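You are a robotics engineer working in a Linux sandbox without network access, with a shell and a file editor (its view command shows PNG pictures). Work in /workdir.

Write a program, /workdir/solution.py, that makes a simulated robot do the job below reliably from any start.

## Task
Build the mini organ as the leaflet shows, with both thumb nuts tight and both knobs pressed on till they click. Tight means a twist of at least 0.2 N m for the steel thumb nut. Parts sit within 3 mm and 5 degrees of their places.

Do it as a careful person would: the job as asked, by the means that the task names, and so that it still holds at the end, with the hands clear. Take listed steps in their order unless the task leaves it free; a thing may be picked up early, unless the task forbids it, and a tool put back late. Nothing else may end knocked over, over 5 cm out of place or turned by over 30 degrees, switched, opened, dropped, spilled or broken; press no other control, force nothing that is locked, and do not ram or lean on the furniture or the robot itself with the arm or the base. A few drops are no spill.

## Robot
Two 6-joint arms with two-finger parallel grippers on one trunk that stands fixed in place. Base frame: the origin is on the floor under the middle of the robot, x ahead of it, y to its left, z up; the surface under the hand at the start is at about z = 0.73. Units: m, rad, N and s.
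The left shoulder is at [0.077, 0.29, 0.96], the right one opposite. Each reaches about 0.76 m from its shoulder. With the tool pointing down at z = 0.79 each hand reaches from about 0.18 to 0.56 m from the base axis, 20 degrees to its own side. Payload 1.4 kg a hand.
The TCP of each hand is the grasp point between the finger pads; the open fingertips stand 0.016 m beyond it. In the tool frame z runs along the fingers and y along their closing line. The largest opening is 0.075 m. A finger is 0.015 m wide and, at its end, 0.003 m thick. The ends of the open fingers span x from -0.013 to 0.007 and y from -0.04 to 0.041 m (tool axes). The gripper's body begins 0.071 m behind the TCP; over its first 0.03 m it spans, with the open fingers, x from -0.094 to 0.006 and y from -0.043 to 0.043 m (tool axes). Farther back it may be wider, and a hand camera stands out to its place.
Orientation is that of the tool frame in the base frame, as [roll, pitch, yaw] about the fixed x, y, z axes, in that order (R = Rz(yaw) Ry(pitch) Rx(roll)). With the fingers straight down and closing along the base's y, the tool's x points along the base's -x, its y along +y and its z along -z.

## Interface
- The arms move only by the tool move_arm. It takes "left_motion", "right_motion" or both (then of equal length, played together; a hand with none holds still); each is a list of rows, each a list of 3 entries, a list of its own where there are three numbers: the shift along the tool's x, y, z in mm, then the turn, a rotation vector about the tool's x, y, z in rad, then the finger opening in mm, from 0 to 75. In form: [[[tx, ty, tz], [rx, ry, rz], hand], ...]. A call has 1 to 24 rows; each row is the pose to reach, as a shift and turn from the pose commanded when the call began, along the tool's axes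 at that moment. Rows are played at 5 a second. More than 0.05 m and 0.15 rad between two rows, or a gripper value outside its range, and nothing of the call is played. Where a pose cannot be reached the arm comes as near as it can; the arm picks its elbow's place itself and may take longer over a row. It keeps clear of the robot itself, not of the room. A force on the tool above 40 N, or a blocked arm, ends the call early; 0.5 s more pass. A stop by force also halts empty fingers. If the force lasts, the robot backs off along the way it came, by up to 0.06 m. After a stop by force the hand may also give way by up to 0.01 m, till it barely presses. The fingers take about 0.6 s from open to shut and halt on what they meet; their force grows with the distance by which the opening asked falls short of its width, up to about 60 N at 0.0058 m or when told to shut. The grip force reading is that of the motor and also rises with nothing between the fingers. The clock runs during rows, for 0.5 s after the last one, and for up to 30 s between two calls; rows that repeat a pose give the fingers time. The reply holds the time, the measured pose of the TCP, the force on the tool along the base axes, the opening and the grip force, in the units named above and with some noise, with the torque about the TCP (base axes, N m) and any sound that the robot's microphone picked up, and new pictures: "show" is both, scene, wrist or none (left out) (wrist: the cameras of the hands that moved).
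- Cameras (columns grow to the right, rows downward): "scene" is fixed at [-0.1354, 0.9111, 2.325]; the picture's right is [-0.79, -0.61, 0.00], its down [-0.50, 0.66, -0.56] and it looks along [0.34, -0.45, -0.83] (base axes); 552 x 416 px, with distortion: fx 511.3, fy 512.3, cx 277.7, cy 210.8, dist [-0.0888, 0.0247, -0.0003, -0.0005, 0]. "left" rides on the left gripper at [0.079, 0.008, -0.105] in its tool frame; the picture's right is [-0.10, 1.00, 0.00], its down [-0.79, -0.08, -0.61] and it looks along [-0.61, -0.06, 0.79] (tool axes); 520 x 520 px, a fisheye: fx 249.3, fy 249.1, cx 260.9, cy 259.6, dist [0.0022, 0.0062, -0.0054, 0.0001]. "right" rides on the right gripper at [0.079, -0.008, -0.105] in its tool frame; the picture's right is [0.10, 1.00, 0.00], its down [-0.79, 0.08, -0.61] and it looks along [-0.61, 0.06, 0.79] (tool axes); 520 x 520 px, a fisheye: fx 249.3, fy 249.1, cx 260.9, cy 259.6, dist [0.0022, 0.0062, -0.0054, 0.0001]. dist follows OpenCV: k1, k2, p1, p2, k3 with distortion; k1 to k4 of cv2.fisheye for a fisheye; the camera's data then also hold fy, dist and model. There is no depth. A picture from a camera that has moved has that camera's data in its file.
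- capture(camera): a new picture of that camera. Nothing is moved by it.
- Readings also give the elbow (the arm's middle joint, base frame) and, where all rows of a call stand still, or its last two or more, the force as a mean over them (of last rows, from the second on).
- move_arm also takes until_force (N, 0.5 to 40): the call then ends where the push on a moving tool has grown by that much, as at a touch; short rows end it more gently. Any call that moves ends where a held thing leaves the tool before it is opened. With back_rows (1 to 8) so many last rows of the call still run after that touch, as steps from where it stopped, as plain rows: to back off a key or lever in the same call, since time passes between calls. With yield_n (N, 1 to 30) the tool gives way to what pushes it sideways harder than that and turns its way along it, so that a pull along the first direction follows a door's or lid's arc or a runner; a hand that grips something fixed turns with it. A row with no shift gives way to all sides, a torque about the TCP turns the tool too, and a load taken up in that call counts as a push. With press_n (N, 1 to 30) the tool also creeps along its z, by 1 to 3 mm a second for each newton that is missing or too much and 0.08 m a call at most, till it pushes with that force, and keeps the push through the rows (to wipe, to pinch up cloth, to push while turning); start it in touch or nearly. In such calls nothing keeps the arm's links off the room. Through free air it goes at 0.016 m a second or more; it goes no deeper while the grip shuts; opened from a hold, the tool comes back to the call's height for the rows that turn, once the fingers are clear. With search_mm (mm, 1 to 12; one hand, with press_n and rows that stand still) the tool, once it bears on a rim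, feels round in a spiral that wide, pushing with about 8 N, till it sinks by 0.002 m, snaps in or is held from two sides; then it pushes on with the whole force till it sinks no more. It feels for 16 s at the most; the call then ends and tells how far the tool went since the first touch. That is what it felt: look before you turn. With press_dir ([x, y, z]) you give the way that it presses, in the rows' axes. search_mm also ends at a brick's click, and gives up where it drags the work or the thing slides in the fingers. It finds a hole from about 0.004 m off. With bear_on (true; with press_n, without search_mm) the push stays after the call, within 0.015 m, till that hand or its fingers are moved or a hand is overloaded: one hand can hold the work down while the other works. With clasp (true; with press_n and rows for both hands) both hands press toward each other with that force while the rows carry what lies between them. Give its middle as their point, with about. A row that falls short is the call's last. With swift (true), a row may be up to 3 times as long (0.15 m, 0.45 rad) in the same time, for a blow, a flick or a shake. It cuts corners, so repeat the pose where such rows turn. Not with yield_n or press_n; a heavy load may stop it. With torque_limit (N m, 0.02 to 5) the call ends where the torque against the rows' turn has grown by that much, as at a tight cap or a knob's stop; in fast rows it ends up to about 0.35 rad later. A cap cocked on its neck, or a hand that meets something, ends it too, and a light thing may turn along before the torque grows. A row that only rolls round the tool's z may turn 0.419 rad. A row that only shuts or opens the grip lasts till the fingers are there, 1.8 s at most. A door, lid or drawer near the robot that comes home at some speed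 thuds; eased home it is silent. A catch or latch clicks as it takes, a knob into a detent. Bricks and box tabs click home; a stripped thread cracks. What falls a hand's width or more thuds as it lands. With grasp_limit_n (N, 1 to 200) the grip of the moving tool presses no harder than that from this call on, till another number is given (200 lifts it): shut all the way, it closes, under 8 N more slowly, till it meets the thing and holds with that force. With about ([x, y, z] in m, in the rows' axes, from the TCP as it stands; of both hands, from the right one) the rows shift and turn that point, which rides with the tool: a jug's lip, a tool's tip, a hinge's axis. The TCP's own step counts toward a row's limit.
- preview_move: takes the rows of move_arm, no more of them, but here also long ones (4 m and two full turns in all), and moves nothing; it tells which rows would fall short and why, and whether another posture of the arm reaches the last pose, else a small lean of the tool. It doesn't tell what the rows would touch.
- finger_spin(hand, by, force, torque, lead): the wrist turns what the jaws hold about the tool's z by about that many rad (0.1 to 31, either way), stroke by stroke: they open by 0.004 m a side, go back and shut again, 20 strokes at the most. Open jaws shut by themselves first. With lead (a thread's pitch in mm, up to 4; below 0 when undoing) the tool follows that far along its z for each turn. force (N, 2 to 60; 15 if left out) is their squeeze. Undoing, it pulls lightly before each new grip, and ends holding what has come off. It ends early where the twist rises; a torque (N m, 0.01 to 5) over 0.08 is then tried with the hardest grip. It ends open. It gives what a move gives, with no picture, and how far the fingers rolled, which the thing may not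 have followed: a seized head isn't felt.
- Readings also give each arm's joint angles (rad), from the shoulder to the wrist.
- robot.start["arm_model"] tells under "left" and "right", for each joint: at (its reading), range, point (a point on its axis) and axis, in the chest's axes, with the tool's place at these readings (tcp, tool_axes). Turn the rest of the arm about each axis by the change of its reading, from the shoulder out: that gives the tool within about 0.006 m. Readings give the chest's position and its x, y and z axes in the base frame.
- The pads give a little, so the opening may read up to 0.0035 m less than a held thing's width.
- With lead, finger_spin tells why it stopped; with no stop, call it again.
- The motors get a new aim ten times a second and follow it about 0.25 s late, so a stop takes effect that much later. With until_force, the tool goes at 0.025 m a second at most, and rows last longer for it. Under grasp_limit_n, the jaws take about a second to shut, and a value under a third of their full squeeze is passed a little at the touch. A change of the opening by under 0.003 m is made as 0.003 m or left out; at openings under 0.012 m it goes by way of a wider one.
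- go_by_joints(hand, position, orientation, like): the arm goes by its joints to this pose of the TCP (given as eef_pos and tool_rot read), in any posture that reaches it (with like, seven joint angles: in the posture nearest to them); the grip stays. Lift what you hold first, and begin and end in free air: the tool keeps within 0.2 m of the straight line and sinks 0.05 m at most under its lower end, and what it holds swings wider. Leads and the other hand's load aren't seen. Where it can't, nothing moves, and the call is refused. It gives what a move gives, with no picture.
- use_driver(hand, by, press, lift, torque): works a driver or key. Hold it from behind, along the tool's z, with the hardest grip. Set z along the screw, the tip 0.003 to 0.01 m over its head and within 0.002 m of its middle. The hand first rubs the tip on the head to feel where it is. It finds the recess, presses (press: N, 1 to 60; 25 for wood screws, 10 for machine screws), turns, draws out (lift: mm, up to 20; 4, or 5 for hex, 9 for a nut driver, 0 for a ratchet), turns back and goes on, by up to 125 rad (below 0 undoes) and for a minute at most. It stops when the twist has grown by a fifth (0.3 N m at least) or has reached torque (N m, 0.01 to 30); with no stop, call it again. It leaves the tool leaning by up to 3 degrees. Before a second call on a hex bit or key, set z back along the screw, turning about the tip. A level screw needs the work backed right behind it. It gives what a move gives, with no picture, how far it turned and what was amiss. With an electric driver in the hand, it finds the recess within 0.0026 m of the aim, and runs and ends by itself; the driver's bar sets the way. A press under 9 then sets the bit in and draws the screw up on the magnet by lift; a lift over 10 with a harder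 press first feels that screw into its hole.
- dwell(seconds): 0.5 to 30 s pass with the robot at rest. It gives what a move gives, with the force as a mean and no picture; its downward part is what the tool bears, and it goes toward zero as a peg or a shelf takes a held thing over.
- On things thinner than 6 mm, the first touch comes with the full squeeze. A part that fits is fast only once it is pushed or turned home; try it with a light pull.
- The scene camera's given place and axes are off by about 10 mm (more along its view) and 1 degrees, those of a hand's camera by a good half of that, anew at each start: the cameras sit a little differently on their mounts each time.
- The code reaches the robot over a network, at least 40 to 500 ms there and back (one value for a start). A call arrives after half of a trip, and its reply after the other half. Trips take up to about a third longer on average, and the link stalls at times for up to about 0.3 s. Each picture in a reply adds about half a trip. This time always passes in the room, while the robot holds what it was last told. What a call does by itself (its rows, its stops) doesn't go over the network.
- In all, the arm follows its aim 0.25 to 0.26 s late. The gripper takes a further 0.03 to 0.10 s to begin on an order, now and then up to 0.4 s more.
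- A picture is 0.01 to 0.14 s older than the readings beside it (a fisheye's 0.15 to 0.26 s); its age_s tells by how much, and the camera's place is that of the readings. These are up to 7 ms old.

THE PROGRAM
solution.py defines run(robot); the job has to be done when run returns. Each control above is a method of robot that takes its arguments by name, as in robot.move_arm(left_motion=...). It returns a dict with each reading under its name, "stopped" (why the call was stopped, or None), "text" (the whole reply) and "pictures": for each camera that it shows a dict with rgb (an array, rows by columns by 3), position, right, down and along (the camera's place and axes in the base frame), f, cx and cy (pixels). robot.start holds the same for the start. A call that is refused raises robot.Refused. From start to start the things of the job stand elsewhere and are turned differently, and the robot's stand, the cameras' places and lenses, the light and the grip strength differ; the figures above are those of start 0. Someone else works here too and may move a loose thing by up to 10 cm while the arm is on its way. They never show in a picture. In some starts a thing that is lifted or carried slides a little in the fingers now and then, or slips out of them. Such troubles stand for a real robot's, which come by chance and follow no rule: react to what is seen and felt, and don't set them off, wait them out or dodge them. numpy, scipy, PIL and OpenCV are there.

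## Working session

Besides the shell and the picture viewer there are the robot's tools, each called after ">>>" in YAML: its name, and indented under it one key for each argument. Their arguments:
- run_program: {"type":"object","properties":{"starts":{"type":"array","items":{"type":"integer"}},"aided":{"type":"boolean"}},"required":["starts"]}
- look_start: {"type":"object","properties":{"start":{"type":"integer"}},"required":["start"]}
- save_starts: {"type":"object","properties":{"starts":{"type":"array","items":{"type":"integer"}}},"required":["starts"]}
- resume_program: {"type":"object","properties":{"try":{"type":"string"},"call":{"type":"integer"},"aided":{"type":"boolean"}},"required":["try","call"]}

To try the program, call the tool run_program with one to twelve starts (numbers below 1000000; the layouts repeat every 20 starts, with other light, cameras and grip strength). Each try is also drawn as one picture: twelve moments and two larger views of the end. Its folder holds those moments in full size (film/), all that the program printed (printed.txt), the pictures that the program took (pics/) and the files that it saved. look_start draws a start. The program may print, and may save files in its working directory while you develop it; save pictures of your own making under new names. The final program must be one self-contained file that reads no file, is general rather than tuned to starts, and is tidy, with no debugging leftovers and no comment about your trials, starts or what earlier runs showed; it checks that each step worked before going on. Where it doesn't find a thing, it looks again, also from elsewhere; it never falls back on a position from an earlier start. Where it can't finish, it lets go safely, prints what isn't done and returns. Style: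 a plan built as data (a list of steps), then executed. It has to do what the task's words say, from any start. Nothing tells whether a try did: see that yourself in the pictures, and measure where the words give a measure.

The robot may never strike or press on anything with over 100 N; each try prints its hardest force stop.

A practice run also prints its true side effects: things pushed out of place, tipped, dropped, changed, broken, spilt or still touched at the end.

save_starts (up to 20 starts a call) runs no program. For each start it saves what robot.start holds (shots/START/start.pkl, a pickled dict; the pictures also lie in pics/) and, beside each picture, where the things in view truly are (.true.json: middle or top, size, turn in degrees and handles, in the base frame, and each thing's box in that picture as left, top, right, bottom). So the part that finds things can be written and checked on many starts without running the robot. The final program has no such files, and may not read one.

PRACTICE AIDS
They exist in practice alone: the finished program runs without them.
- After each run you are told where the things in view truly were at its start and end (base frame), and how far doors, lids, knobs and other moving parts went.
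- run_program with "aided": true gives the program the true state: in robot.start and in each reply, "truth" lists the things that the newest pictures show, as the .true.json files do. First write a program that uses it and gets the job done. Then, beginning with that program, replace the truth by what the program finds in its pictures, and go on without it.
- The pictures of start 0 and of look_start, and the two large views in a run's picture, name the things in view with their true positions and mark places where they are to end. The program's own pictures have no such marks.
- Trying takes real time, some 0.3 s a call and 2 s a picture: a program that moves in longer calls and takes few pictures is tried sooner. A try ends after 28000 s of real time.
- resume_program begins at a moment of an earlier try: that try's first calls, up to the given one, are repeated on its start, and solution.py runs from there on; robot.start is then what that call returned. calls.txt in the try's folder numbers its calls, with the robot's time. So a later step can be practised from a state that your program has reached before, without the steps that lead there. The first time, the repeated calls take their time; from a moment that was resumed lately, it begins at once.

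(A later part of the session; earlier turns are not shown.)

```bash
cd /workdir; cat src/80_worker* src/85_handling*
```

```text
# ---------------------------------------------------------------- looking around

class Watcher:
    """Both arms, and what they know about the scene."""

    # Places to look at on each side, from the case as it is first found: ahead, outward, and the outward yaw.
    SURVEY = [(-60, 40, -20), (-110, 130, -70), (-100, 250, 0), (-90, 390, 50), (70, 390, 10), (70, 250, -30)]

    def __init__(self, robot):
        self.belief = Belief()
        self.scene = Scene(self.belief)
        self.arms = [Arm(robot, self.belief, name) for name in ('left', 'right')]

    def look(self, arm, target=None, search=False):
        """Learns from a picture. It is searched for all things if asked, and otherwise for those just lost."""
        look, known = Look(self.scene, arm, arm.picture()), len(self.scene.things)
        if arm.finger_views < 6 and arm.gap > WIDE_OPEN - 2:
            look.follow_fingers()
        look.follow_all(target)
        if not self.scene.case:
            look.discover_case()
        if search and self.scene.case:
            self.scene.mat.add(look.view, arm.camera)
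            look.discover(PATCHES[1:])
        elif len(self.scene.things) < known:
            look.discover(self.scene.missing())
        return look

    def give_way_to(self, arm):
        for other in self.arms:
            if other is not arm:
                other.park()

    def look_at(self, arm, place, yaw, search=True):
        tool = arm.viewpoint(place, yaw)
        if tool is not None:
            self.give_way_to(arm)
            arm.opening = WIDE_OPEN
            arm.travel(tool, show='wrist')
            self.look(arm, search=search)

    def survey(self):
        for y, x in itertools.product((30, 180, -150), (420, 520, 320)):
            if not self.scene.case:
                self.look_at(self.arms[y < 0], (x, y), 0, search=False)
        if not self.scene.case:
            raise Stuck('the case is not to be seen')
        middle = self.scene.case.pose[:2, 3]
        for arm in self.arms:
            for ahead, outward, yaw in self.SURVEY:
                self.look_at(arm, middle + (ahead, outward * arm.side), yaw * DEG * arm.side)
        self.scene.surveyed = True
        self.search(self.scene.mat.tour(), lambda: not self.scene.missing())

    def look_down_on(self, place):
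        self.look_at(self.arms[int(place[1] < 0)], self.scene.mat.nearest(place), 0)

    def verify(self):
        """Looks again, from elsewhere, at what has only been seen from one place. Of too many, those off the mat go."""
        for thing in self.scene.loose():
            place = self.scene.mat.nearest(thing.pose[:3, 3])
            for aside in ((0, 0, 0), (-80, 0, 0), (0, -80 * np.sign(place[1]), 0)):
                if thing in self.scene.things and not thing.sure:
                    note('verify', thing.kind, thing.pose[:2, 3])
                    self.look_down_on(place + aside)
            if thing in self.scene.things and not thing.sure:
                self.scene.forget(thing)
        for thing in sorted(self.scene.loose(), key=lambda thing: len(thing.seen_from)):
            if self.scene.mat.inside(thing.pose[:3, 3]) < 0 < sum(map(self.scene.surplus, look_alikes(thing.part))):
                self.scene.forget(thing)

    def search(self, places, found):
        """Looks at one place after the other till the test is met."""
        self.verify()
        for place in places:
            if not found():
                note('search', place, [p.kinds[0] for p in self.scene.missing()])
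                self.look_down_on(place)
                self.verify()

    def search_after_loss(self):
        """Looks around the place where a thing was last lost."""
        place, self.scene.last_loss = self.scene.last_loss, None
        if place is not None:
            self.search(place[:2] + [(0, 0), (60, 90), (-60, 90), (-60, -90), (60, -90)], lambda: not self.scene.missing())

    def look_closely(self, thing):
        thing.best_view = 0.
        self.look_down_on(thing.pose[:3, 3])

    def find(self, part):
        """The loose things that are a certain part. If none is known, its look-alikes and then all places are looked at."""
        self.search_after_loss()
        for thing in sorted(self.scene.loose(), key=lambda thing: thing.best_view):
            if not self.scene.loose(part) and thing.part in look_alikes(part) and self.scene.surplus(thing.part) > 0:
                self.look_closely(thing)
        self.search(self.scene.mat.tour(), lambda: any(len(thing.failed_grasps) != 3 for thing in self.scene.loose(part)))
        if not self.scene.loose(part):
            raise Stuck(f'no {part} is to be seen')
        return self.scene.loose(part)


# ---------------------------------------------------------------- handling things

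class Handler(Watcher):
    """Takes things up and puts them down."""

    GRIPS = {'strip': 18, 'board': 40}

    def __init__(self, robot):
        super().__init__(robot)
        self.planner, self.last_move = Planner(self.scene, self.arms), None

    def approach(self, move):
        """Brings the open fingers to both sides of a thing; False if it is not as it was thought to be."""
        arm, thing, planned = move.arm, move.thing, move.thing.pose
        self.give_way_to(arm)
        arm.opening = WIDE_OPEN
        top = apply(planned, thing.shape.corners)[:, 2].max() - apply(planned @ move.taken, (0, 0, FINGER_TIP))[2]
        near = move.taken @ shift(z=(min(top, 20) + 6) / (planned @ move.taken)[2, 2])
        for way, tool, height in ((arm.travel, move.taken, HOVER), (arm.go, near, 0)):
            way(aloft(thing.pose @ tool, height), show='wrist')
            found, miss = thing in self.look(arm, thing).found, arm.miss(aloft(thing.pose @ tool, height))
            note('pick', thing.kind, found, 'moved', offset(planned, thing.pose) / spread(1, 1), 'miss', miss)
            if not found or length(miss) > 0.2 * height + 13 or (abs(offset(planned, thing.pose)) > spread(10, 12)).any():
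                return False
            arm.opening, room = self.planner.opening(thing, thing.pose, move.taken, move.grasp.width)
            if room < 5 and height:
                arm.set_fingers(arm.opening)
        for _ in range(2):
            if abs(arm.miss(thing.pose @ near) @ arm.pose[:3, 1]) > 0.5 * room:
                arm.go(thing.pose @ near @ shift(z=2))
        arm.go(thing.pose @ move.taken, touching=True)
        return length(arm.miss(thing.pose @ move.taken)) < 4

    def pick(self, move):
        """Takes hold of a thing, and tells whether that worked."""
        arm, thing, width = move.arm, move.thing, move.grasp.width
        if self.approach(move):
            origin = thing.pose
            arm.set_fingers(0, grasp_limit_n=self.GRIPS.get(thing.kind, 55))
            error = offset(arm.pose @ shift(z=FINGER_TIP), thing.pose @ move.taken @ shift(z=FINGER_TIP))
            note('shut', error / spread(1, 1), 'gap %.1f of %.1f' % (arm.gap, width), arm.reply[arm.name + '_grip_force'])
            if -4 < arm.gap - width < 2:
                slid = nudged(shift(z=FINGER_TIP), error * (1, 0, 1, 0, 1, 0)) @ shift(z=-FINGER_TIP)
                doubt = spread((0.4, 0.4, 1), (0.3, 0.3, 0.7)) if thing.kind == 'black key' else spread((0.7, 0.7, 1), 1)
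                thing.pass_to(arm, slid @ inverse(move.grasp.tool), doubt)
                self.last_move, thing.failed_grasps = move._replace(place=origin), []
                return True
            arm.set_fingers(max(arm.gap, width) + 7)
            self.belief.loosen(thing, Scene.FLAT)
        note('PICK FAILED', thing.kind)
        arm.rise()
        thing.best_view = 0.
        thing.failed_grasps.append(move.taken)
        if len(thing.failed_grasps) > 5 and thing in self.scene.loose():
            self.scene.forget(thing)
        return False

    def carry(self, move, way, frame, **options):
        """Moves the held thing to a pose in one of the arm's ways, and looks at it there."""
        arm, thing = move.arm, move.thing
        way(frame @ inverse(self.as_held(move)), show='wrist', **options)
        if arm.gap < move.grasp.width - 5:
            self.scene.forget(thing)
            raise Stuck(f'the {thing.part} has slipped out of the fingers')
        look = self.look(arm)
        note('carry', 'FT'[thing in look.found] + 'FT'[self.scene.case in look.found], offset(inverse(move.grasp.tool), thing.local) / spread(1, 1), *(['at', offset(self.scene.case.pose @ move.seat, thing.pose) / spread(1, 1)] if move.seat is not None else []))
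        return look

    @staticmethod
    def slide(move):
        """How the held thing has shifted and turned between the pads."""
        pads = shift(*PADS)
        return offset(pads, move.thing.local @ move.grasp.tool @ pads)

    def as_held(self, move):
        """The thing's pose in the hand, without a wide swing, which setting it down undoes."""
        slide, pads = self.slide(move), shift(*PADS)
        if length(slide[3:]) < 10 * DEG:
            return move.thing.local
        return pads @ shift(*slide[:3]) @ inverse(move.grasp.tool @ pads)

    def put(self, move):
        """Puts the held thing down on the mat. One that was toppled is let go leaning, and falls upright."""
        arm, thing, place = move.arm, move.thing, move.place @ move.grasp.rest
        self.carry(move, arm.travel, shift(z=45) @ place)
        arm.go(shift(z=-0.8) @ place @ inverse(self.as_held(move)), touching=True)
        resting, righted = arm.pose @ self.as_held(move) @ inverse(move.grasp.rest), move.grasp.outcome != thing.kind
        arm.set_fingers(move.grasp.width + 8 if righted else self.planner.opening(thing, place, move.grasp.tool, move.grasp.width)[0])
        thing.kind, thing.best_view = move.grasp.outcome, 0. if righted else thing.best_view
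        thing.pass_to(None, flat(*resting[:2, 3], MAT_TOP, heading(resting)), Scene.FLAT if righted else spread((2, 2, 0.3), (0.3, 0.3, 2)))
        if righted:
            arm.go(arm.pose @ shift(z=-30))
        arm.rise(show='wrist')
        self.look(arm)

    def free_hands(self):
        """Puts down what is still held, and raises both hands."""
        move = self.last_move
        if move and move.thing.parent is move.arm and move.thing in self.scene.things:
            if move.thing is self.scene.case:
                self.leave_case(move)
            else:
                self.put(self.planner.plan_put([move._replace(cost=0)], [], []) or move)
        for arm in self.arms:
            if arm.pose[2, 3] < TRAVEL_HEIGHT - 15:
                arm.set_fingers(arm.gap + 6)
                arm.rise()

    def rake(self, move):
        arm, thing = move.arm, move.thing
        self.give_way_to(arm)
        arm.opening = WIDE_OPEN
        arm.travel(aloft(thing.pose @ move.taken, HOVER), show='wrist')
        if thing in self.look(arm, thing).found:
            step = (move.place - thing.pose)[:2, 3]
            arm.go(thing.pose @ move.taken, touching=True)
            arm.go(shift(*step + 12 * unit(step)) @ thing.pose @ move.taken, pace=15, touching=True)
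            thing.pass_to(None, move.place, spread((6, 6, 0.3), (0.3, 0.3, 5)))
            arm.go(shift(*-6 * unit(step), 25) @ arm.pose)
            self.look_at(arm, move.place[:2, 3], 0)

    def pull(self, move):
        """Draws the case over the mat."""
        arm, case = move.arm, move.thing
        goal = move.place @ inverse(case.local)
        arm.go(goal, push=4 * unit((goal - arm.pose)[:3, 3]), pace=12)
        note('pulled', arm.miss(goal), offset(goal, arm.pose)[3:] / DEG, arm.reply[arm.name + '_contact_force'])
        arm.go(shift(*arm.miss(goal)[:2]) @ goal, touching=True)
        self.leave_case(move)

    def leave_case(self, move):
        arm, case = move.arm, move.thing
        case.pass_to(None, flat(*case.pose[:2, 3], MAT_TOP, heading(case.pose)), spread((5, 5, 0.2), (0.1, 0.1, 4)))
        arm.set_fingers(move.grasp.width + 10)
        arm.rise()
        self.look_at(arm, case.pose[:2, 3] - (40, 0), 0, search=False)
        note('case at', case.pose[:3, 3], heading(case.pose) / DEG)
```

```bash
cd /workdir; cat src/88_building* src/90_plan*; cat dev/build.sh dev/x4.py dev/st.sh dev/n.sh; ls dev
```

```text
# ---------------------------------------------------------------- building

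class Builder(Handler):
    """Fits the parts into the case."""

    # How far over its seat a part first meets the pins that guide it, and where these enter it.
    ENTRIES = {'board': (7, [(0, 66, 0), (0, -66, 0)]), 'strip': (3.5, [(0, 85, 0), (0, -85, 0)]),
               **dict.fromkeys(WHITE_KEYS, (21, [(58.1, 0, 0), (-51.9, 0, 0)])), 'black key': (21, [(34.7, 0, 0), (-46, 0, 0)]),
               'cover': (23, [(0, STUD_Y, 0), (0, -STUD_Y, 0)]), 'nut': (8, [(0, 0, 0)]), 'knob': (9.5, [(0, 0, 0)])}
    # Where a part is aimed, from its seat, each time that it has not gone on.
    AIMS = np.array([(0, 0), (0, 0), (-2, 1), (2, -1)])
    ZIGZAG = np.array([(7 * (-1) ** (number // 2), y) for number, y in enumerate(np.linspace(-3.5, 3.5, 21))])
    SEATED = spread((0.5, 0.5, 1.5), 0.7)
    # The height at which a nut meets its thread, the opening that clears it, and the twist aimed at (N m).
    THREAD, AROUND_NUT, TIGHT = 5., 38., 0.38

    def clear_way(self, thing, place):
        """Puts aside all that lies between a thing and a place, the largest first, and tells whether that worked."""
        for _ in range(14):
            self.search_after_loss()
            others = sorted(self.planner.in_the_way(thing, place), key=lambda other: -other.shape.radius)
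            move = next(filter(None, (self.choose([other], None, [self.planner.swept(thing, place)]) for other in others)), None)
            if not move:
                return not others
            if self.pick(move):
                self.put(move)
        return False

    def bring_near(self):
        """Draws the case to where both hands can work on it from above, if there is room for that."""
        place = self.planner.handy_place()
        note('handy', place[:2, 3], 'from', self.scene.case.pose[:2, 3])
        for _ in range(3):
            if length((place - self.scene.case.pose)[:2, 3]) > 9 and self.clear_way(self.scene.case, place):
                move = self.planner.plan_pull(place)
                if move and self.pick(move):
                    self.pull(move)

    def choose(self, things, seat, reserved=()):
        move = None
        for thing in things:
            move = self.planner.plan(thing, seat, reserved, move.cost if move else np.inf) or move
        note('PLAN', move and (move.thing.kind, move.thing.pose[:2, 3].round().tolist(), move.arm.name, 'cost %.1f' % move.cost, apply(move.grasp.tool, (0, 0, 16)).round().tolist(), 'pitch %.0f' % (np.arcsin(-move.grasp.tool[2, 0]) / DEG), move.place is not None and move.place[:2, 3].round().tolist()))
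        return move

    def fetch(self, part, seat):
        """Takes up a part so that it can be seated, and tells how. One out of reach is looked at, then raked nearer."""
        looked = False
        for _ in range(10):
            things = self.find(part)
            move = self.choose(things, seat)
            if not move and not looked:
                self.look_closely(things[0])
                looked = True
            elif not move:
                move = self.planner.plan_rake(things[0])
                note('RAKE', move and move.place[:2, 3])
                if not move or not self.clear_way(move.thing, move.place):
                    self.search(self.scene.mat.tour(), lambda: self.scene.loose(part) != things)
                    raise Stuck(f'the {part} cannot be reached')
                self.rake(move)
            elif self.pick(move):
                if move.place is None:
                    return move
                self.put(move)
        raise Stuck(f'the {part} could not be taken up')

    def over_seat(self, move, height, aim=(0, 0)):
        return self.scene.case.pose @ shift(*aim, height) @ move.seat

    def misfit(self, move):
        """Where the thing's holes are, from their places on the seat, along the axes of the case."""
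        return apply(inverse(self.scene.case.pose) @ move.thing.pose - move.seat, self.ENTRIES[move.thing.kind][1])

    def bring_over(self, part, seat):
        """Fetches a part and holds it well over its seat."""
        move = self.fetch(part, seat)
        look = self.carry(move, move.arm.travel, self.over_seat(move, self.ENTRIES[part][0] + 28))
        if move.thing not in look.found or length(self.misfit(move)[0, :2]) > 20:
            look = self.carry(move, move.arm.travel, self.over_seat(move, self.ENTRIES[part][0] + 28, (-20, 0)))
        if (abs(self.slide(move)) > spread((12, 5, 7), 10)).any():
            raise Stuck(f'the {part} has slid in the fingers')
        return move

    def set_on(self, move, goes_on):
        """Lines the held thing up just over its pins, and tries one aim after the other till it goes on."""
        kind = move.thing.kind
        for number, aim in enumerate(self.AIMS):
            for height in (4, 3, 2.5):
                self.carry(move, move.arm.go, self.over_seat(move, self.ENTRIES[kind][0] + height, aim))
                if abs(self.misfit(move)[:, :2] - aim).max() < 1.1:
                    break
            if goes_on(move, aim):
                return
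            note('RUB', kind, self.misfit(move).ravel())
            self.rub(move, aim + self.ZIGZAG * (-1) ** number)
            if goes_on(move, aim):
                return
            note('NOT ON', kind, self.misfit(move).ravel())
            move.arm.go(shift(z=self.ENTRIES[kind][0] + 7 - self.misfit(move)[:, 2].mean()) @ move.arm.pose, touching=True)
        raise Stuck(f'the {kind} does not go on')

    def rub(self, move, aims):
        """Rubs the held thing lightly over the tips of its pins, so that it drops on where they meet its holes."""
        thing, height = move.thing, self.misfit(move)[:, 2].mean()
        touch = apply(thing.local, self.ENTRIES[thing.kind][1][0] if thing.kind in KEYS else (0, 0, 0))
        move.arm.sweep([self.over_seat(move, height, aim) @ inverse(thing.local) for aim in aims], -1.1 * UP, touch)

    def lower(self, move, aim):
        """Lowers the held thing onto its pins, as far as the fingers have room, and tells whether it went down."""
        entry = self.ENTRIES[move.thing.kind][0]
        held = move.grasp._replace(tool=inverse(move.thing.local))
        drop = min(self.planner.drop(move.thing, move.seat, held, np.arange(0, entry / 2, 1.5)), entry / 2)
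        for height in [entry - 7] * (entry > 15) + [drop - 1]:
            self.carry(move, move.arm.go, self.over_seat(move, height, aim), touching=True)
            if self.misfit(move)[:, 2].max() > max(1.15 * height + 3, np.clip(entry - 3.5, 3.2, 6)):
                return False
        return True

    def let_go(self, move):
        move.thing.pass_to(self.scene.case, move.seat, self.SEATED)
        move.arm.set_fingers(move.grasp.width + 4)

    def off_seat(self, move):
        """Raises the hand, and tells how far from its seat the thing is seen; endless if it is plainly not there."""
        move.arm.rise(show='wrist')
        look = self.look(move.arm, move.thing)
        match = look.matches.get(move.thing)
        note('SEATED', move.thing.kind, move.thing in look.found, offset(move.seat, move.thing.local) / spread(1, 1))
        return np.inf if match and match.shown > 0.5 and match.paint < 0.2 and match.edges < 0.45 else abs(self.misfit(move)).max()

    def press(self, move, force):
        """Presses on top of a thing that has been let go, with the fingers shut."""
        arm, tool = move.arm, self.over_seat(move, 0) @ move.grasp.tool
        tips = apply(move.grasp.tool, (0, 0, FINGER_TIP))
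        depth = 60 * (1 - move.thing.shape.entries(tips + 60 * UP, tips[None]).min().clip(0, 1))
        arm.set_fingers(0)
        arm.go(shift(z=depth + 16) @ tool)
        for push in (0, force, 0):
            arm.go(shift(z=depth) @ tool, push=-push * UP, touching=True)
        move.thing.pass_to(self.scene.case, move.seat, self.SEATED)

    def confirm(self, move):
        """Checks that a thing is on its seat. If it is not, it counts as loose again."""
        distance, thing = self.off_seat(move), move.thing
        if distance > 5:
            thing.pass_to(None, thing.pose, spread(2, 2))
            if np.isinf(distance):
                self.scene.forget(thing)
            raise Stuck(f'the {thing.kind} is not on its seat')

    def insert(self, part, seat):
        move = self.bring_over(part, seat)
        self.set_on(move, self.lower)
        self.let_go(move)
        if self.off_seat(move) > (4 if part == 'strip' else 2.5):
            self.press(move, 4)
            self.confirm(move)
        move.thing.pass_to(self.scene.case, shift(z=(move.seat - move.thing.local)[2, 3]) @ move.thing.local, spread(0.4, 0.3))

    def click(self, move, aim):
        """Lowers the held knob onto its shaft and presses, and tells whether it has clicked."""
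        arm = move.arm
        arm.sounds = ''
        if self.lower(move, aim):
            tool = shift(z=-1) @ arm.pose
            for force in (18, 27):
                if 'snap' not in arm.sounds:
                    arm.go(tool, push=-force * UP)
                    note('pushed', arm.reply[arm.name + '_contact_force'], arm.sounds)
            arm.go(tool, touching=True)
        return 'snap' in arm.sounds

    def press_on(self, seat):
        move = self.bring_over('knob', seat)
        self.set_on(move, self.click)
        self.let_go(move)
        move.arm.rise()

    def set_nut_on(self, seat):
        """Sets a nut on the start of its thread. It first touches the cover, to learn at what height it hangs."""
        move = self.bring_over('nut', seat)
        arm, beside = move.arm, (0, -24 * np.sign(seat[1, 3]))

        def touch(height, aim):
            arm.go(self.over_seat(move, height, aim) @ inverse(move.thing.local), touching=True)
            self.carry(move, arm.go, self.over_seat(move, height, aim), push=-2.5 * UP)
            note('touch', (inverse(self.scene.case.pose) @ arm.pose)[2, 3], arm.reply[arm.name + '_contact_force'])
            return (inverse(self.scene.case.pose) @ arm.pose)[2, 3]

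        self.carry(move, arm.go, self.over_seat(move, 11, beside))
        level = touch(0, beside)
        link = carrier(inverse(move.thing.pose)) @ (move.thing.sway() - self.scene.case.sway())
        self.belief.observe(link[2:3], -self.misfit(move)[:, 2], np.array([0.3]))
        arm.go(shift(z=13) @ arm.pose)
        self.set_on(move, lambda _, aim: touch(self.THREAD, aim) - level < self.THREAD + 1.4)
        move.thing.pass_to(self.scene.case, shift(z=self.THREAD) @ seat, spread((0.3, 0.3, 1), 0.5))
        arm.go(arm.pose, touching=True)
        arm.set_fingers(self.AROUND_NUT)
        return move.thing

    def screw_on(self, seat):
        """Puts a nut on its stud, unless one is there, and turns it down stroke by stroke till it is tight."""
        there = [thing for thing in self.scene.things if thing.parent is self.scene.case and thing.kind == 'nut'
                 and length((thing.local - seat)[:2, 3]) < 10]
        nut = there[0] if there else self.set_nut_on(seat)

        def tool_at(yaw, height=0.):
            return flat(*(self.scene.case.pose @ seat)[:3, 3], yaw) @ shift(z=height + 4 + FINGER_TIP) @ pointing(0, 0) @ shift(1.5)

        strokes = self.planner.plan_strokes(tool_at)
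        if not strokes:
            raise Stuck('the nut cannot be reached for turning')
        arm, first, last = strokes
        note('STROKES', arm.name, first, last)
        if length(arm.miss(tool_at(first))) > 20 or lean(arm.pose) < 172 * DEG:
            self.give_way_to(arm)
            arm.opening = self.AROUND_NUT
            arm.travel(tool_at(first, 30), show='wrist')
            self.look(arm, nut)
            arm.go(tool_at(first, 18))
        height = self.THREAD
        for _ in range(int(60 / (first - last)) + 6):
            now = (first + last) / 2 + wrapped(heading(arm.pose) + np.pi - (first + last) / 2)
            arm.opening = self.AROUND_NUT
            arm.sweep([tool_at(yaw, 0.6 * height + 1) for yaw in steps_between(now, first, 0.3)], show='wrist')
            height = self.nut_height(arm, nut, seat)
            arm.opening = 0
            if height > (first - last) / (2 * np.pi) + 0.65:
                arm.sweep([tool_at(yaw, 0.6 * height - 0.5) for yaw in steps_between(first, last, 0.3)], grasp_limit_n=15)
                note('stroke', 'twist %.2f gap %.1f' % (arm.twist, arm.gap), arm.miss(tool_at(last, 0.6 * height - 0.5)))
            elif self.tighten(arm, tool_at, first, last):
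                arm.set_fingers(self.AROUND_NUT)
                arm.rise(show='wrist')
                self.look(arm, nut)
                return
        raise Stuck('the nut does not get tight')

    def nut_height(self, arm, nut, seat):
        """How far over its seat a nut stands on its stud."""
        for lift in (20, 40, 0):
            self.belief.loosen(nut, spread((0, 0, 1), 0))
            if nut in self.look(arm, nut).found and length((nut.local - seat)[:2, 3]) < 4:
                note('NUT', (nut.local - seat)[:3, 3], self.scene.case.pose[:2, 3], heading(self.scene.case.pose) / DEG)
                return float(np.clip((nut.local - seat)[2, 3], 0, self.THREAD + 1))
            note('NUT not seen')
            arm.go(shift(z=lift) @ arm.pose, show='wrist')
        self.scene.forget(nut)
        raise Stuck('the nut has come off its stud')

    def tighten(self, arm, tool_at, first, last):
        """Turns slowly, with a hard grip and pressing the case down, and tells whether the twist got high enough."""
        push = -7 * UP
        arm.sweep([tool_at(first)], push=push, grasp_limit_n=55)
        free = arm.sweep([tool_at(yaw) for yaw in steps_between(first, max(first - 2.1, last + 0.6), 0.1)], push=push, torque_limit=0.2)
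        note('slow', free, 'twist %.2f gap %.1f' % (arm.twist, arm.gap), arm.reply[arm.name + '_contact_force'])
        stop = heading(arm.pose) + np.pi
        for number in range(0 if free and arm.twist < 0.12 else 9):
            arm.sweep([tool_at(stop - 0.07 * (number + 1))], push=push)
            note('lean', 'twist %.2f gap %.1f' % (arm.twist, arm.gap), 'turned %.2f' % wrapped(stop - heading(arm.pose) - np.pi))
            if arm.twist > self.TIGHT or number > 1 and arm.twist < 0.1:
                break
        tight = arm.twist > self.TIGHT - 0.07 and arm.gap > 20
        arm.sweep([tool_at(heading(arm.pose) + np.pi)])
        return tight


# ---------------------------------------------------------------- the plan

Step = namedtuple('Step', 'name action arguments')
ATTEMPTS = 4


def make_plan():
    """The steps of the leaflet, in its order."""
    notes = ['low C', 'D', 'E', 'F', 'G', 'A', 'B', 'high C']
    whites = {'C/F key': (0, 3), 'D/G/A key': (1, 4, 5), 'E/B key': (2, 6), 'high C key': (7,)}
    sides = (('left', 1), ('right', -1))
    return [
        Step('find the parts', Builder.survey, ()),
        Step('draw the case within reach', Builder.bring_near, ()),
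        Step('lay the board in', Builder.insert, ('board', shift(SHAFT_X, 0, 16.2))),
        Step('lay the contact strip in', Builder.insert, ('strip', shift(-29, 0, 12))),
        Step('draw the case on, now that there is more room', Builder.bring_near, ()),
        *(Step(f'put the {notes[number]} key on its pins', Builder.insert, (part, shift(-14.1, WHITE_PLACES[number], 20)))
          for part, numbers in whites.items() for number in numbers),
        *(Step(f'put black key {number} on its pins', Builder.insert, ('black key', shift(9.3, y, 20)))
          for number, y in enumerate(BLACK_PLACES, 1)),
        Step('put the cover on', Builder.insert, ('cover', shift(STUD_X, 0, 42.8))),
        *(Step(f'screw the {name} thumb nut tight', Builder.screw_on, (shift(STUD_X, side * STUD_Y, 54.8),)) for name, side in sides),
        *(Step(f'press the {name} knob on', Builder.press_on, (shift(SHAFT_X + 0.8, side * SHAFT_Y, 56.6),)) for name, side in sides),
    ]


def attempt(robot, builder, step):
    """Tries a step a few times, each time with free hands, and tells whether it got done."""
    for _ in range(ATTEMPTS):
        try:
            builder.free_hands()
            step.action(builder, *step.arguments)
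            return True
        except (Stuck, robot.Refused) as trouble:
            note('STUCK', trouble)
            print(f'Trouble with "{step.name}": {trouble}')
    return False


def run(robot):
    builder, plan = Builder(robot), make_plan()
    while plan and attempt(robot, builder, plan[0]):
        plan.pop(0)
    attempt(robot, builder, Step('take the hands away', Builder.give_way_to, (None,)))
    print('Not done: ' + '; '.join(step.name for step in plan) if plan else 'The organ is built.')
#!/bin/bash
# usage: build.sh [experiment file]
cd /workdir
if [ -z "$1" ]; then cat src/[0-9]*.py | grep -v '^ *note(' > solution.py; else cat src/[0-9]*.py dev/rec.py dev/$1 > solution.py; fi
python -m py_compile solution.py && rm -rf __pycache__ && wc -l solution.py
T_MAX = 1700
_attempt = attempt
def attempt(robot, builder, step):
    note('STEP', step.name)
    if robot.t > T_MAX and 'hands' not in step.name: return False
    ok = _attempt(robot, builder, step); snap(builder)
    if not ok: print('FAILED', step.name); note('FAILED', step.name)
    return True
ATTEMPTS = 3
def experiment(r): _run(r)
#!/bin/bash
# st.sh run 'step words' : notes of one step
./n.sh $1 | awk -v k="$2" '/STEP/{p=index($0,k)>0} p'
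#!/bin/bash
# usage: n.sh run from to
awk -v a=${2:-0} -v b=${3:-99999} '($1+0>=a && $1+0<=b) || $1+0==0' /workdir/runs/$1/notes.txt | sed 's/  */ /g; s/\[ /[/g; s/ \]/]/g; s/| .*_eef_pos.*//; s/-0\. /0 /g; s/\. / /g; s/True/T/g; s/False/F/g; s/\(\.[0-9]\)[0-9]\{4,\}/\1/g' | cut -c1-${W:-190}
ba0.py
build.sh
c1.py
c2.py
c3.py
c4.py
c5.py
c6.py
cal.pkl
cal0.py
cal1.py
cal2.py
cal3.py
cam.py
col.py
core.py
dims.py
e1.py
e20.py
e21.py
e22.py
e23.py
e24.py
ed.py
edit1.py
edit2.py
exlib.py
f1.py
f2.py
f3.py
f4.py
f5.py
f6.py
fing.py
fing2.py
fitcase.py
fitcase2.py
h1.py
h1v.py
lg.py
m3.py
m4.py
mk.py
mock.py
mock2.py
mont.py
n.sh
nut.py
p1.py
p2.py
picks
picks.py
poses11.pkl
poses11b.pkl
rec.py
slim.py
st.sh
t1.py
t10.py
t11.py
t12.py
t13.py
t14.py
t15.py
t2.py
t20.py
t21.py
t22.py
t3.py
t4.py
t5.py
t6.py
t7.py
t8.py
t9.py
txt.py
v
v.py
w
w.py
x1.py
x2.py
x3.py
x4.py
x5.py
x6.py
```

```bash
cd /workdir/dev; cat rec.py; cat mock.py mock2.py ed.py; W=150 ./st.sh 016_start75 "cover"; echo ------; W=150 ./st.sh 016_start78 "cover"
```

```text
# ================= development recorder
import os as _os, pickle as _pk, time as _time, traceback as _tb
np.set_printoptions(precision=1, suppress=True, linewidth=200)
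cv2.setNumThreads(1)
try:
    import ctypes as _ct
        for _n in ('scipy_openblas_set_num_threads64_', 'scipy_openblas_set_num_threads', 'openblas_set_num_threads'):
            if hasattr(_ct.CDLL(_l), _n): getattr(_ct.CDLL(_l), _n)(1)
except Exception: pass
class Rec:
    me = None
    def __init__(s, robot):
        s.r, s.start, s.Refused, s.n, s.t, s.picn = robot, robot.start, robot.Refused, 0, robot.start.get('t', 0), {'left': 0, 'right': 0}
        s.f = open('rec.pkl', 'wb'); s.txt = open('notes.txt', 'w'); Rec.me = s; s.put('start', {}, robot.start)
    def put(s, name, kw, d):
        d = dict(d); pics = d.get('pictures') or {}
        for k in pics: s.picn[k] = s.n
        d['pictures'] = {k: dict(v, rgb=cv2.imencode('.png', v['rgb'])[1]) for k, v in pics.items()}
        s.t = d.get('t', s.t); _pk.dump(('call', s.n, name, kw, d), s.f); s.f.flush()
        if d.get('stopped') or 'as far as' in d.get('text', ''): note('STOP', name, d.get('stopped'), d['text'][:200].replace('\n', ' | '))
        for line in d.get('text', '').split('\n'):
            if 'heard' in line: note('SOUND', line[:150])
    def __getattr__(s, name):
        if name.startswith('__'): raise AttributeError(name)
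        def call(**kw):
            d = getattr(s.r, name)(**kw); s.n += 1; s.put(name, kw, d); return d
        return call
def note(*a):
    if Rec.me: print('%3d %5.0f' % (Rec.me.n, Rec.me.t), *a, file=Rec.me.txt, flush=True)
    else: print(*a)
class _P(_pk.Pickler):
    def persistent_id(s, o):
        if o is Rec.me and o is not None: return ('robot',)
        if isinstance(o, type) and globals().get(o.__name__) is o: return ('cls', o.__name__)
def unsnap(path, robot):
    class U(_pk.Unpickler):
        def persistent_load(s, p): return robot if p[0] == 'robot' else globals()[p[1]]
    return U(open(path, 'rb')).load()
def snap(w, extra=None):
    with open('snap_%04d.pkl' % Rec.me.n, 'wb') as f: _P(f).dump((w, extra))
_look = Watcher.look
def _look2(self, arm, *a, **k):
    t0 = _time.process_time(); before = list(self.scene.things); look = _look(self, arm, *a, **k)
    ms = [dict(kind=t.kind, parent=getattr(t.parent, 'kind', t.parent and 'hand'), ok=look.believable(t.kind, m), pose=m.pose, step=m.step, uv=m.search_lines()[0] if len(m.index) else [], hits=getattr(m, 'hits', []),
               sc=[m.edges, m.paint, m.clear, m.holes, m.shown, m.surprise]) for t, m in look.matches.items()]
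    if before != self.scene.things: note('things +', [t.kind for t in self.scene.things if t not in before], '-', [t.kind for t in before if t not in self.scene.things])
    if Rec.me: _pk.dump(('look', Rec.me.picn[arm.name], arm.name, ms, dict(camera=arm.camera, tool=arm.pose, gap=arm.gap, errors=arm.errors.copy(), things=[(t.kind, t.pose, getattr(t.parent, 'kind', t.parent and 'hand')) for t in self.scene.things], cpu=_time.process_time() - t0)), Rec.me.f)
    return look
Watcher.look = _look2
START = int((_os.getcwd().split('start') + ['0'])[1].split('_')[0] or 0)
_run = run
def run(robot):
    r = Rec(robot)
    try: experiment(r)
    except Exception: note(_tb.format_exc()); print(_tb.format_exc()[-400:])
    note('end cpu', _time.process_time()); r.f.close(); print('calls', r.n, 't', r.t, 'cpu %.0f' % _time.process_time())
"""smoke test without pictures: mock.py run snap"""
from core import *
import types
exec(open('rec.py').read().split('class _P')[1].join(['import pickle as _pk\nclass _P','']).split('def snap')[0])
np.set_printoptions(precision=1,suppress=True,linewidth=200)
class Mock:
    class Refused(Exception): pass
    def __init__(s): s.t=0;s.n=0;s.turned=0
    def attach(s,w): s.w=w;s.d=dict(w.arms[0].reply);s.cmd={a.name:a.command for a in w.arms}
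    def capture(s,camera): return dict(pictures={camera:None})
    def move_arm(s,**kw):
        h='left' if 'left_motion' in kw else 'right';a=s.w.arms[h=='right'];rows=kw[h+'_motion'];assert 1<=len(rows)<=24,len(rows)
        P=[s.cmd[h]]+[nudged(s.cmd[h],np.r_[r[0],r[1]]) for r in rows];k=3 if kw.get('swift') else 1
        for p,q in zip(P,P[1:]): o=offset(p,q);assert length(o[:3])<=50*k and length(o[3:])<=.15*k,(o,kw.keys())
        assert 0<=rows[-1][2]<=75
        s.cmd[h]=c=P[-1];j=a.chain.solve(c)[0];s.t+=.2*len(rows)+1;s.n+=1;gap=rows[-1][2]
        fr=sys._getframe()
        while fr and 'move' not in fr.f_locals: fr=fr.f_back
        if gap==0: gap=fr.f_locals['move'].grasp.width-1 if fr else 23
        if kw.get('torque_limit'): s.turned+=1
        if gap>60: s.turned=0
        s.d=dict(s.d,stopped=None,text='',pictures={h:None} if kw.get('show') else {},t=s.t,heard='snap' if s.n%2 else '',**{h+'_eef_pos':c[:3,3]/1000,h+'_tool_rot':Rotation.from_matrix(c[:3,:3]).as_euler('xyz'),h+'_finger_gap':gap/1000,h+'_joint angles':np.insert(j,2,0),h+'_wrist_torque':[0,0,.6*(s.turned>1)]})
        return s.d
def _look(self,arm,target=None,search=False):
    arm.picture()
    if target and target.kind=='nut' and target.parent is self.scene.case: target.local=shift(z=-.4)@target.local
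    return types.SimpleNamespace(found=set(self.scene.things),matches={})
Watcher.look=_look;Arm.yielding=lambda *a:np.zeros(6)
def world(path):
    r=Mock();w=unsnap(path,r);w=w[0] if isinstance(w,tuple) else w
    for a in w.arms: a.robot=r
    [w.scene.forget(t) for t in w.scene.loose() if hasattr(t,'seen_from') and not t.sure and w.scene.surplus(t.part)>0]
    r.attach(w);w.last_move=None
    for a in w.arms: a.sounds='';a.usable=(a.chain.limits+(0.02,-0.02)).T
    w.scene.surveyed=True;w.scene.last_loss=None
    for t in w.scene.things: t.failed_grasps=[];t.seen_from=[np.zeros(3),np.ones(3)*99]
    return r,w
if __name__=='__main__':
    r,w=world(sorted(glob.glob('/workdir/runs/%s/snap*'%sys.argv[1].replace('.','_start')))[0]);START=int(sys.argv[3])
    exec(open(sys.argv[2]).read());import core;[setattr(core,k,v) for k,v in list(globals().items()) if k.isupper()];snap=lambda *a:0;w.survey=lambda:0;Builder=lambda r:w
    experiment(r);print('done',r.n,r.t)
"""whole plan without pictures: mock2.py run.start ..."""
from mock import *
import core, time, io, contextlib, traceback
for arg in sys.argv[1:]:
    r,w=world('w/%s.pkl'%arg if os.path.exists('w/%s.pkl'%arg) else sorted(glob.glob('/workdir/runs/%s/snap*'%arg.replace('.','_start')))[0]);w.scene.surveyed=True;w.scene.last_loss=None
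    t0=time.process_time();log=io.StringIO();times=[]
    with contextlib.redirect_stdout(log):
        plan=make_plan()[1:]
        try:
            while plan and attempt(r,w,plan[0]): plan.pop(0);times.append(int(r.t))
        except Exception: print(traceback.format_exc());sys.stderr.write(traceback.format_exc())
    open('/tmp/mock_%s.txt'%arg,'w').write(log.getvalue())
    print(arg,'left',len(plan),plan and plan[0].name,'calls',r.n,'t %.0f'%r.t,'cpu %.0f'%(time.process_time()-t0),'picks',log.getvalue().count('shut'),[l for l in log.getvalue().split('\n') if l.startswith('Trouble')][:2],flush=True)
def sub(f,a,b,n=1):
    import glob
    f=glob.glob('/workdir/src/%s*.py'%f)[0] if '/' not in f else f
    s=open(f).read(); assert s.count(a)==n,(f,a,s.count(a)); open(f,'w').write(s.replace(a,b))
def between(f,a,b,new):
    import glob
    f=glob.glob('/workdir/src/%s*.py'%f)[0] if '/' not in f else f
    s=open(f).read(); assert s.count(a)==1,(f,a,s.count(a)); i=s.index(a); j=s.index(b,i+1) if b else len(s); open(f,'w').write(s[:i]+new+s[j:])
302 900 STEP put the cover on
302 900 PLAN ('cover', [617.0, -255.0], 'right', 'cost 4.7', [0.0, -50.0, 3.0], 'pitch 5', F)
304 917 pick cover T moved [0.1 0 0 0.1 0 -0.1] miss [-0.7 -0.9 -2.7]
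306 920 pick cover T moved [0.1 0 0.1 0.1 0 -0.1] miss [1 -0.7 1.1]
308 924 shut [-0.3 -2.5 1.5 -0.1 -0.2 -0.1] gap 0.0 of 58.5 41.3
309 925 PICK FAILED cover
310 928 PLAN ('cover', [617.0, -255.0], 'right', 'cost 6.4', [0.0, 0.0, 3.0], 'pitch 5', [480.0, -200.0])
311 937 pick cover T moved [-23 1.9 0 0.4 -0.5 -5.6] miss [-21.7 -4.4 2.8]
311 937 PICK FAILED cover
312 939 PLAN ('cover', [639.0, -250.0], 'right', 'cost 9.3', [0.0, -24.0, 2.0], 'pitch 0', [552.0, -200.0])
315 956 pick cover T moved [0.4 0.2 0.2 -0.3 -0.1 0.2] miss [2.4 -0.2 1.8]
317 960 pick cover T moved [0 0 0.7 -0.4 0 0.2] miss [-0.9 0.8 2.1]
319 963 shut [-1.4 1.8 3.5 -0.2 -0.2 -0.4] gap 0.0 of 58.5 44.4
320 965 PICK FAILED cover
321 967 search [647 479 738.] []
324 979 search [494 479 738.] []
325 982 search [341 479 738.] []
326 986 search [647 -343 738.] []
328 994 search [494 -343 738.] []
329 997 search [341 -343 738.] []
330 1001 search [647 150.2 738.] []
332 1010 search [341 150.2 738.] []
333 1014 search [647 314.6 738.] []
334 1018 search [341 314.6 738.] []
335 1022 search [647 -178.6 738.] []
337 1030 search [341 -178.6 738.] []
338 1034 search [647 -14.2 738.] []
339 1039 search [341 -14.2 738.] []
340 1043 search [494 150.2 738.] []
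342 1052 search [494 314.6 738.] []
343 1055 search [494 -178.6 738.] []
345 1063 search [494 -14.2 738.] []
346 1067 PLAN None
347 1074 search [649 479.2 738.] []
349 1084 search [496.9 480.2 738.] []
350 1087 search [344.8 481.3 738.] []
351 1091 search [643.1 -347.3 738.] []
353 1098 search [491 -346.2 738.] []
354 1102 search [338.9 -345.1 738.] []
355 1106 search [646.7 148.6 738.] []
357 1114 search [342.5 150.8 738.] []
358 1118 search [647.8 313.9 738.] []
359 1123 search [343.7 316 738.] []
360 1127 search [644.3 -182 738.] []
362 1136 search [340.1 -179.8 738.] []
363 1140 search [645.5 -16.7 738.] []
364 1144 search [341.3 -14.5 738.] []
365 1148 search [494.6 149.7 738.] []
367 1157 search [495.7 315 738.] []
368 1161 search [492.2 -180.9 738.] []
370 1168 search [493.4 -15.6 738.] []
371 1172 PLAN ('cover', [666.0, -242.0], 'right', 'cost 13.4', [0.0, 50.0, 4.0], 'pitch -20', [552.0, -200.0])
373 1186 pick cover T moved [-0.1 0 -0.1 0 0 0.] miss [-1 -0.4 -0.5]
375 1190 pick cover T moved [0 0 -0.1 0 0 0.] miss [-0.1 -2.7 1.]
379 1196 shut [-2.5 3.6 3.8 -0.1 -0.5 -0.] gap 0.0 of 58.5 46.1
380 1198 PICK FAILED cover
381 1200 PLAN None
381 1200 RAKE None
381 1200 search [648.8 479.1 738.] []
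384 1214 search [496.8 480.1 738.] []
385 1217 search [344.9 481.1 738.] []
386 1221 search [643.6 -347.3 738.] []
388 1229 search [491.6 -346.3 738.] []
389 1232 search [339.7 -345.4 738.] []
390 1236 search [646.7 148.6 738.] []
392 1245 search [342.8 150.5 738.] []
393 1249 search [647.7 313.9 738.] []
394 1254 search [343.8 315.8 738.] []
395 1258 search [644.6 -182 738.] []
397 1266 search [340.7 -180.1 738.] []
398 1270 search [645.7 -16.7 738.] []
399 1274 search [341.7 -14.8 738.] []
400 1278 search [494.7 149.5 738.] []
402 1287 search [495.8 314.8 738.] []
403 1290 search [492.7 -181.1 738.] []
405 1298 search [493.7 -15.8 738.] []
406 1303 STUCK the cover cannot be reached
406 1303 PLAN ('cover', [684.0, -235.0], 'right', 'cost 12.2', [0.0, -80.0, 6.0], 'pitch -37', [552.0, -200.0])
408 1318 pick cover T moved [0 0 0 0 0.1 0.] miss [-1 -0.1 -0.]
410 1322 pick cover T moved [0 0 0 -0.1 0 0.1] miss [0.5 -1.7 -0.8]
411 1324 PICK FAILED cover
412 1327 PLAN ('cover', [684.0, -235.0], 'right', 'cost 13.3', [0.0, -80.0, 6.0], 'pitch 45', [552.0, -200.0])
415 1343 pick cover T moved [0 0.1 -0.1 0 0 -0.] miss [-0.5 -0.1 -3.]
417 1347 pick cover T moved [0 0.1 -0.1 0 -0.1 -0.] miss [-1.5 -2 -0.8]
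420 1352 shut [4.4 -4 1.5 0.3 0.6 -0.] gap 0.0 of 58.5 46.0
421 1354 PICK FAILED cover
422 1356 search [683.6 -235.] ['cover']
423 1360 things + ['cover'] - []
423 1360 verify cover [702.4 -229.2]
424 1362 verify cover [702.3 -228.8]
425 1365 verify cover [702.7 -228.6]
426 1369 PLAN None
427 1374 PLAN None
427 1374 RAKE None
427 1374 search [648.9 479.1 738.] []
429 1386 search [496.9 480.1 738.] []
430 1390 search [344.9 481.1 738.] []
431 1393 search [643.7 -347.3 738.] []
433 1401 search [491.7 -346.3 738.] []
434 1404 search [339.7 -345.4 738.] []
435 1408 search [646.8 148.6 738.] []
437 1416 search [342.8 150.5 738.] []
438 1421 search [647.8 313.9 738.] []
439 1425 search [343.8 315.8 738.] []
440 1430 search [644.7 -182 738.] []
442 1437 search [340.7 -180.1 738.] []
443 1441 search [645.8 -16.7 738.] []
444 1445 search [341.7 -14.8 738.] []
445 1449 search [494.8 149.5 738.] []
447 1458 search [495.8 314.8 738.] []
448 1462 search [492.7 -181.1 738.] []
450 1469 search [493.7 -15.8 738.] []
451 1473 STUCK the cover cannot be reached
451 1473 PLAN None
452 1479 PLAN None
452 1479 RAKE None
452 1479 search [648.8 479.1 738.] []
454 1491 search [496.8 480.1 738.] []
455 1495 search [344.9 481.1 738.] []
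456 1498 search [643.6 -347.2 738.] []
458 1506 search [491.6 -346.3 738.] []
459 1509 search [339.7 -345.3 738.] []
460 1512 search [646.8 148.6 738.] []
462 1521 search [342.8 150.5 738.] []
463 1525 search [647.8 313.9 738.] []
464 1530 search [343.8 315.8 738.] []
465 1534 search [644.7 -182 738.] []
467 1542 search [340.7 -180.1 738.] []
468 1546 search [645.7 -16.7 738.] []
469 1550 search [341.7 -14.8 738.] []
470 1554 search [494.8 149.5 738.] []
472 1563 search [495.8 314.8 738.] []
473 1566 search [492.7 -181 738.] []
475 1574 search [493.7 -15.7 738.] []
476 1578 STUCK the cover cannot be reached
476 1578 FAILED put the cover on
------
351 993 STEP put the cover on
351 993 PLAN ('cover', [615.0, -207.0], 'right', 'cost 5.3', [0.0, 0.0, 2.0], 'pitch 0', [456.0, -104.0])
353 1005 pick cover T moved [-0.1 0 0 0 0 -0.] miss [0.7 1.9 1.1]
355 1008 pick cover T moved [-0.1 0 0.1 -0.1 0 -0.1] miss [0.5 -0.6 -0.2]
357 1011 shut [-1.6 1.3 2.2 -0.7 -0.5 0.3] gap 0.0 of 58.5 46.5
358 1013 PICK FAILED cover
359 1015 PLAN ('cover', [615.0, -207.0], 'right', 'cost 6.7', [0.0, 0.0, 2.0], 'pitch 0', [456.0, -104.0])
362 1031 pick cover T moved [26.4 0.2 0.6 -0.2 -0.7 0.4] miss [-25.7 -0.1 -0.1]
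362 1031 PICK FAILED cover
363 1033 PLAN ('cover', [641.0, -206.0], 'right', 'cost 8.9', [0.0, -50.0, 2.0], 'pitch 0', [456.0, -104.0])
366 1049 pick cover T moved [0.1 0.1 -0.5 0.1 -0.6 0.1] miss [-0.1 -1.5 -1.5]
368 1052 pick cover T moved [0.2 0.1 -0.7 0 -0.3 0.] miss [-0.4 -0.5 1.5]
370 1055 shut [0.2 -1.2 3.2 0.1 -0.1 -0.1] gap 0.0 of 58.5 44.3
371 1057 PICK FAILED cover
372 1059 search [341 487.1 738.] []
374 1066 search [494 487.9 738.] []
375 1070 search [647 488.7 738.] []
376 1073 search [345.3 -336.1 738.] []
378 1080 search [498.3 -335.3 738.] []
379 1083 search [651.3 -334.5 738.] []
380 1087 search [342.7 157.8 738.] []
382 1095 search [341.8 322.5 738.] []
383 1098 search [648.7 159.4 738.] []
384 1102 search [647.8 324.1 738.] []
385 1106 search [344.4 -171.4 738.] []
387 1113 search [343.6 -6.8 738.] []
388 1117 search [650.4 -169.8 738.] []
389 1121 search [649.5 -5.2 738.] []
390 1125 search [495.7 158.6 738.] []
392 1135 search [494.8 323.3 738.] []
393 1139 search [497.4 -170.6 738.] []
395 1146 search [496.6 -6 738.] []
396 1150 PLAN None
397 1157 search [651 487 738.] []
399 1166 search [498 487 738.] []
400 1169 search [345 487 738.] []
401 1173 search [651 -335 738.] []
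403 1180 search [498 -335 738.] []
404 1183 search [345 -335 738.] []
405 1187 search [651 158.2 738.] []
407 1195 search [345 158.2 738.] []
408 1199 search [651 322.6 738.] []
409 1203 search [345 322.6 738.] []
410 1208 search [651 -170.6 738.] []
412 1215 search [345 -170.6 738.] []
413 1219 search [651 -6.2 738.] []
414 1223 search [345 -6.2 738.] []
415 1227 search [498 158.2 738.] []
417 1236 search [498 322.6 738.] []
418 1240 search [498 -170.6 738.] []
420 1247 search [498 -6.2 738.] []
421 1251 PLAN None
421 1251 RAKE None
421 1251 search [339.1 487.2 738.] []
423 1262 search [491.6 488.5 738.] []
424 1265 search [644 489.8 738.] []
425 1268 search [346.1 -337.2 738.] []
427 1275 search [498.6 -335.9 738.] []
428 1279 search [651.1 -334.6 738.] []
429 1282 search [341.9 157.4 738.] []
431 1290 search [340.5 322.3 738.] []
432 1294 search [646.8 160 738.] []
433 1298 search [645.4 324.9 738.] []
434 1302 search [344.7 -172.3 738.] []
436 1309 search [343.3 -7.5 738.] []
437 1313 search [649.6 -169.7 738.] []
438 1317 search [648.2 -4.9 738.] []
439 1321 search [494.4 158.7 738.] []
441 1331 search [493 323.6 738.] []
442 1334 search [497.2 -171 738.] []
444 1342 search [495.8 -6.2 738.] []
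445 1345 STUCK the cover cannot be reached
445 1345 search [339.4 487.2 738.] []
447 1353 search [491.8 488.5 738.] []
448 1357 search [644.1 489.7 738.] []
449 1360 search [346.4 -337.2 738.] []
451 1367 search [498.7 -335.9 738.] []
452 1370 search [651.1 -334.6 738.] []
453 1374 search [342.2 157.4 738.] []
455 1382 search [340.8 322.3 738.] []
456 1385 search [646.9 160 738.] []
457 1389 search [645.5 324.9 738.] []
458 1393 search [345 -172.3 738.] []
460 1400 search [343.6 -7.5 738.] []
461 1404 search [649.7 -169.8 738.] []
462 1408 search [648.3 -4.9 738.] []
463 1412 search [494.6 158.7 738.] []
465 1423 search [493.2 323.6 738.] []
466 1426 search [497.3 -171 738.] []
468 1434 search [496 -6.2 738.] []
469 1438 PLAN None
470 1444 search [339.5 487.2 738.] []
472 1452 search [491.8 488.4 738.] []
473 1456 search [644.1 489.7 738.] []
474 1459 search [346.4 -337.1 738.] []
476 1465 search [498.7 -335.8 738.] []
477 1469 search [651 -334.6 738.] []
478 1473 search [342.3 157.5 738.] []
480 1480 search [340.9 322.3 738.] []
481 1484 search [646.9 160 738.] []
482 1488 search [645.5 324.8 738.] []
483 1492 search [345 -172.3 738.] []
485 1500 search [343.7 -7.4 738.] []
486 1504 search [649.6 -169.7 738.] []
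487 1508 search [648.2 -4.9 738.] []
488 1512 search [494.6 158.7 738.] []
490 1522 search [493.2 323.6 738.] []
491 1525 search [497.3 -171 738.] []
493 1533 search [496 -6.1 738.] []
494 1537 PLAN None
494 1537 RAKE None
494 1537 search [339.7 487.2 738.] []
496 1548 search [491.9 488.4 738.] []
497 1552 search [644.1 489.7 738.] []
498 1555 search [346.5 -337.2 738.] []
500 1562 search [498.8 -335.9 738.] []
501 1565 search [651 -334.6 738.] []
502 1569 search [342.4 157.4 738.] []
504 1577 search [341 322.3 738.] []
505 1580 search [646.9 160 738.] []
506 1584 search [645.5 324.8 738.] []
507 1588 search [345.2 -172.3 738.] []
509 1596 search [343.8 -7.4 738.] []
510 1600 search [649.6 -169.8 738.] []
511 1604 search [648.2 -4.9 738.] []
512 1608 search [494.6 158.7 738.] []
514 1618 search [493.3 323.6 738.] []
515 1622 search [497.4 -171 738.] []
517 1629 search [496 -6.2 738.] []
518 1633 STUCK the cover cannot be reached
518 1633 search [339.8 487.2 738.] []
520 1641 search [492 488.4 738.] []
521 1645 search [644.2 489.7 738.] []
522 1648 search [346.6 -337.1 738.] []
524 1655 search [498.8 -335.8 738.] []
525 1659 search [651 -334.6 738.] []
526 1662 search [342.5 157.5 738.] []
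528 1670 search [341.1 322.3 738.] []
529 1674 search [646.9 160 738.] []
530 1678 search [645.5 324.8 738.] []
531 1681 search [345.2 -172.2 738.] []
533 1689 search [343.9 -7.4 738.] []
534 1693 search [649.6 -169.7 738.] []
535 1697 search [648.3 -4.9 738.] []
536 1701 search [494.7 158.7 738.] []
538 1712 search [493.3 323.6 738.] []
539 1715 search [497.4 -171 738.] []
541 1723 search [496.1 -6.1 738.] []
542 1727 PLAN None
543 1733 search [339.9 487.2 738.] []
545 1741 search [492 488.4 738.] []
546 1745 search [644.2 489.7 738.] []
547 1748 search [346.7 -337.1 738.] []
549 1755 search [498.8 -335.9 738.] []
550 1758 search [651 -334.6 738.] []
551 1762 search [342.6 157.4 738.] []
553 1770 search [341.2 322.3 738.] []
554 1773 search [646.9 160 738.] []
555 1777 search [645.5 324.8 738.] []
556 1781 search [345.3 -172.3 738.] []
558 1789 search [343.9 -7.4 738.] []
559 1793 search [649.6 -169.8 738.] []
560 1797 search [648.3 -4.9 738.] []
561 1800 search [494.7 158.7 738.] []
563 1811 search [493.4 323.6 738.] []
564 1815 search [497.5 -171 738.] []
566 1822 search [496.1 -6.2 738.] []
567 1826 PLAN None
567 1826 RAKE None
567 1826 search [339.9 487.2 738.] []
569 1837 search [492 488.4 738.] []
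570 1841 search [644.2 489.7 738.] []
571 1844 search [346.7 -337.1 738.] []
573 1851 search [498.8 -335.8 738.] []
574 1855 search [651 -334.6 738.] []
575 1858 search [342.6 157.5 738.] []
577 1866 search [341.2 322.3 738.] []
578 1870 search [646.9 160 738.] []
579 1874 search [645.5 324.8 738.] []
580 1878 search [345.3 -172.2 738.] []
582 1885 search [343.9 -7.4 738.] []
583 1889 search [649.6 -169.7 738.] []
584 1893 search [648.3 -4.9 738.] []
585 1897 search [494.7 158.7 738.] []
587 1907 search [493.4 323.6 738.] []
588 1910 search [497.5 -171 738.] []
590 1918 search [496.1 -6.1 738.] []
591 1922 STUCK the cover cannot be reached
591 1922 FAILED put the cover on
```

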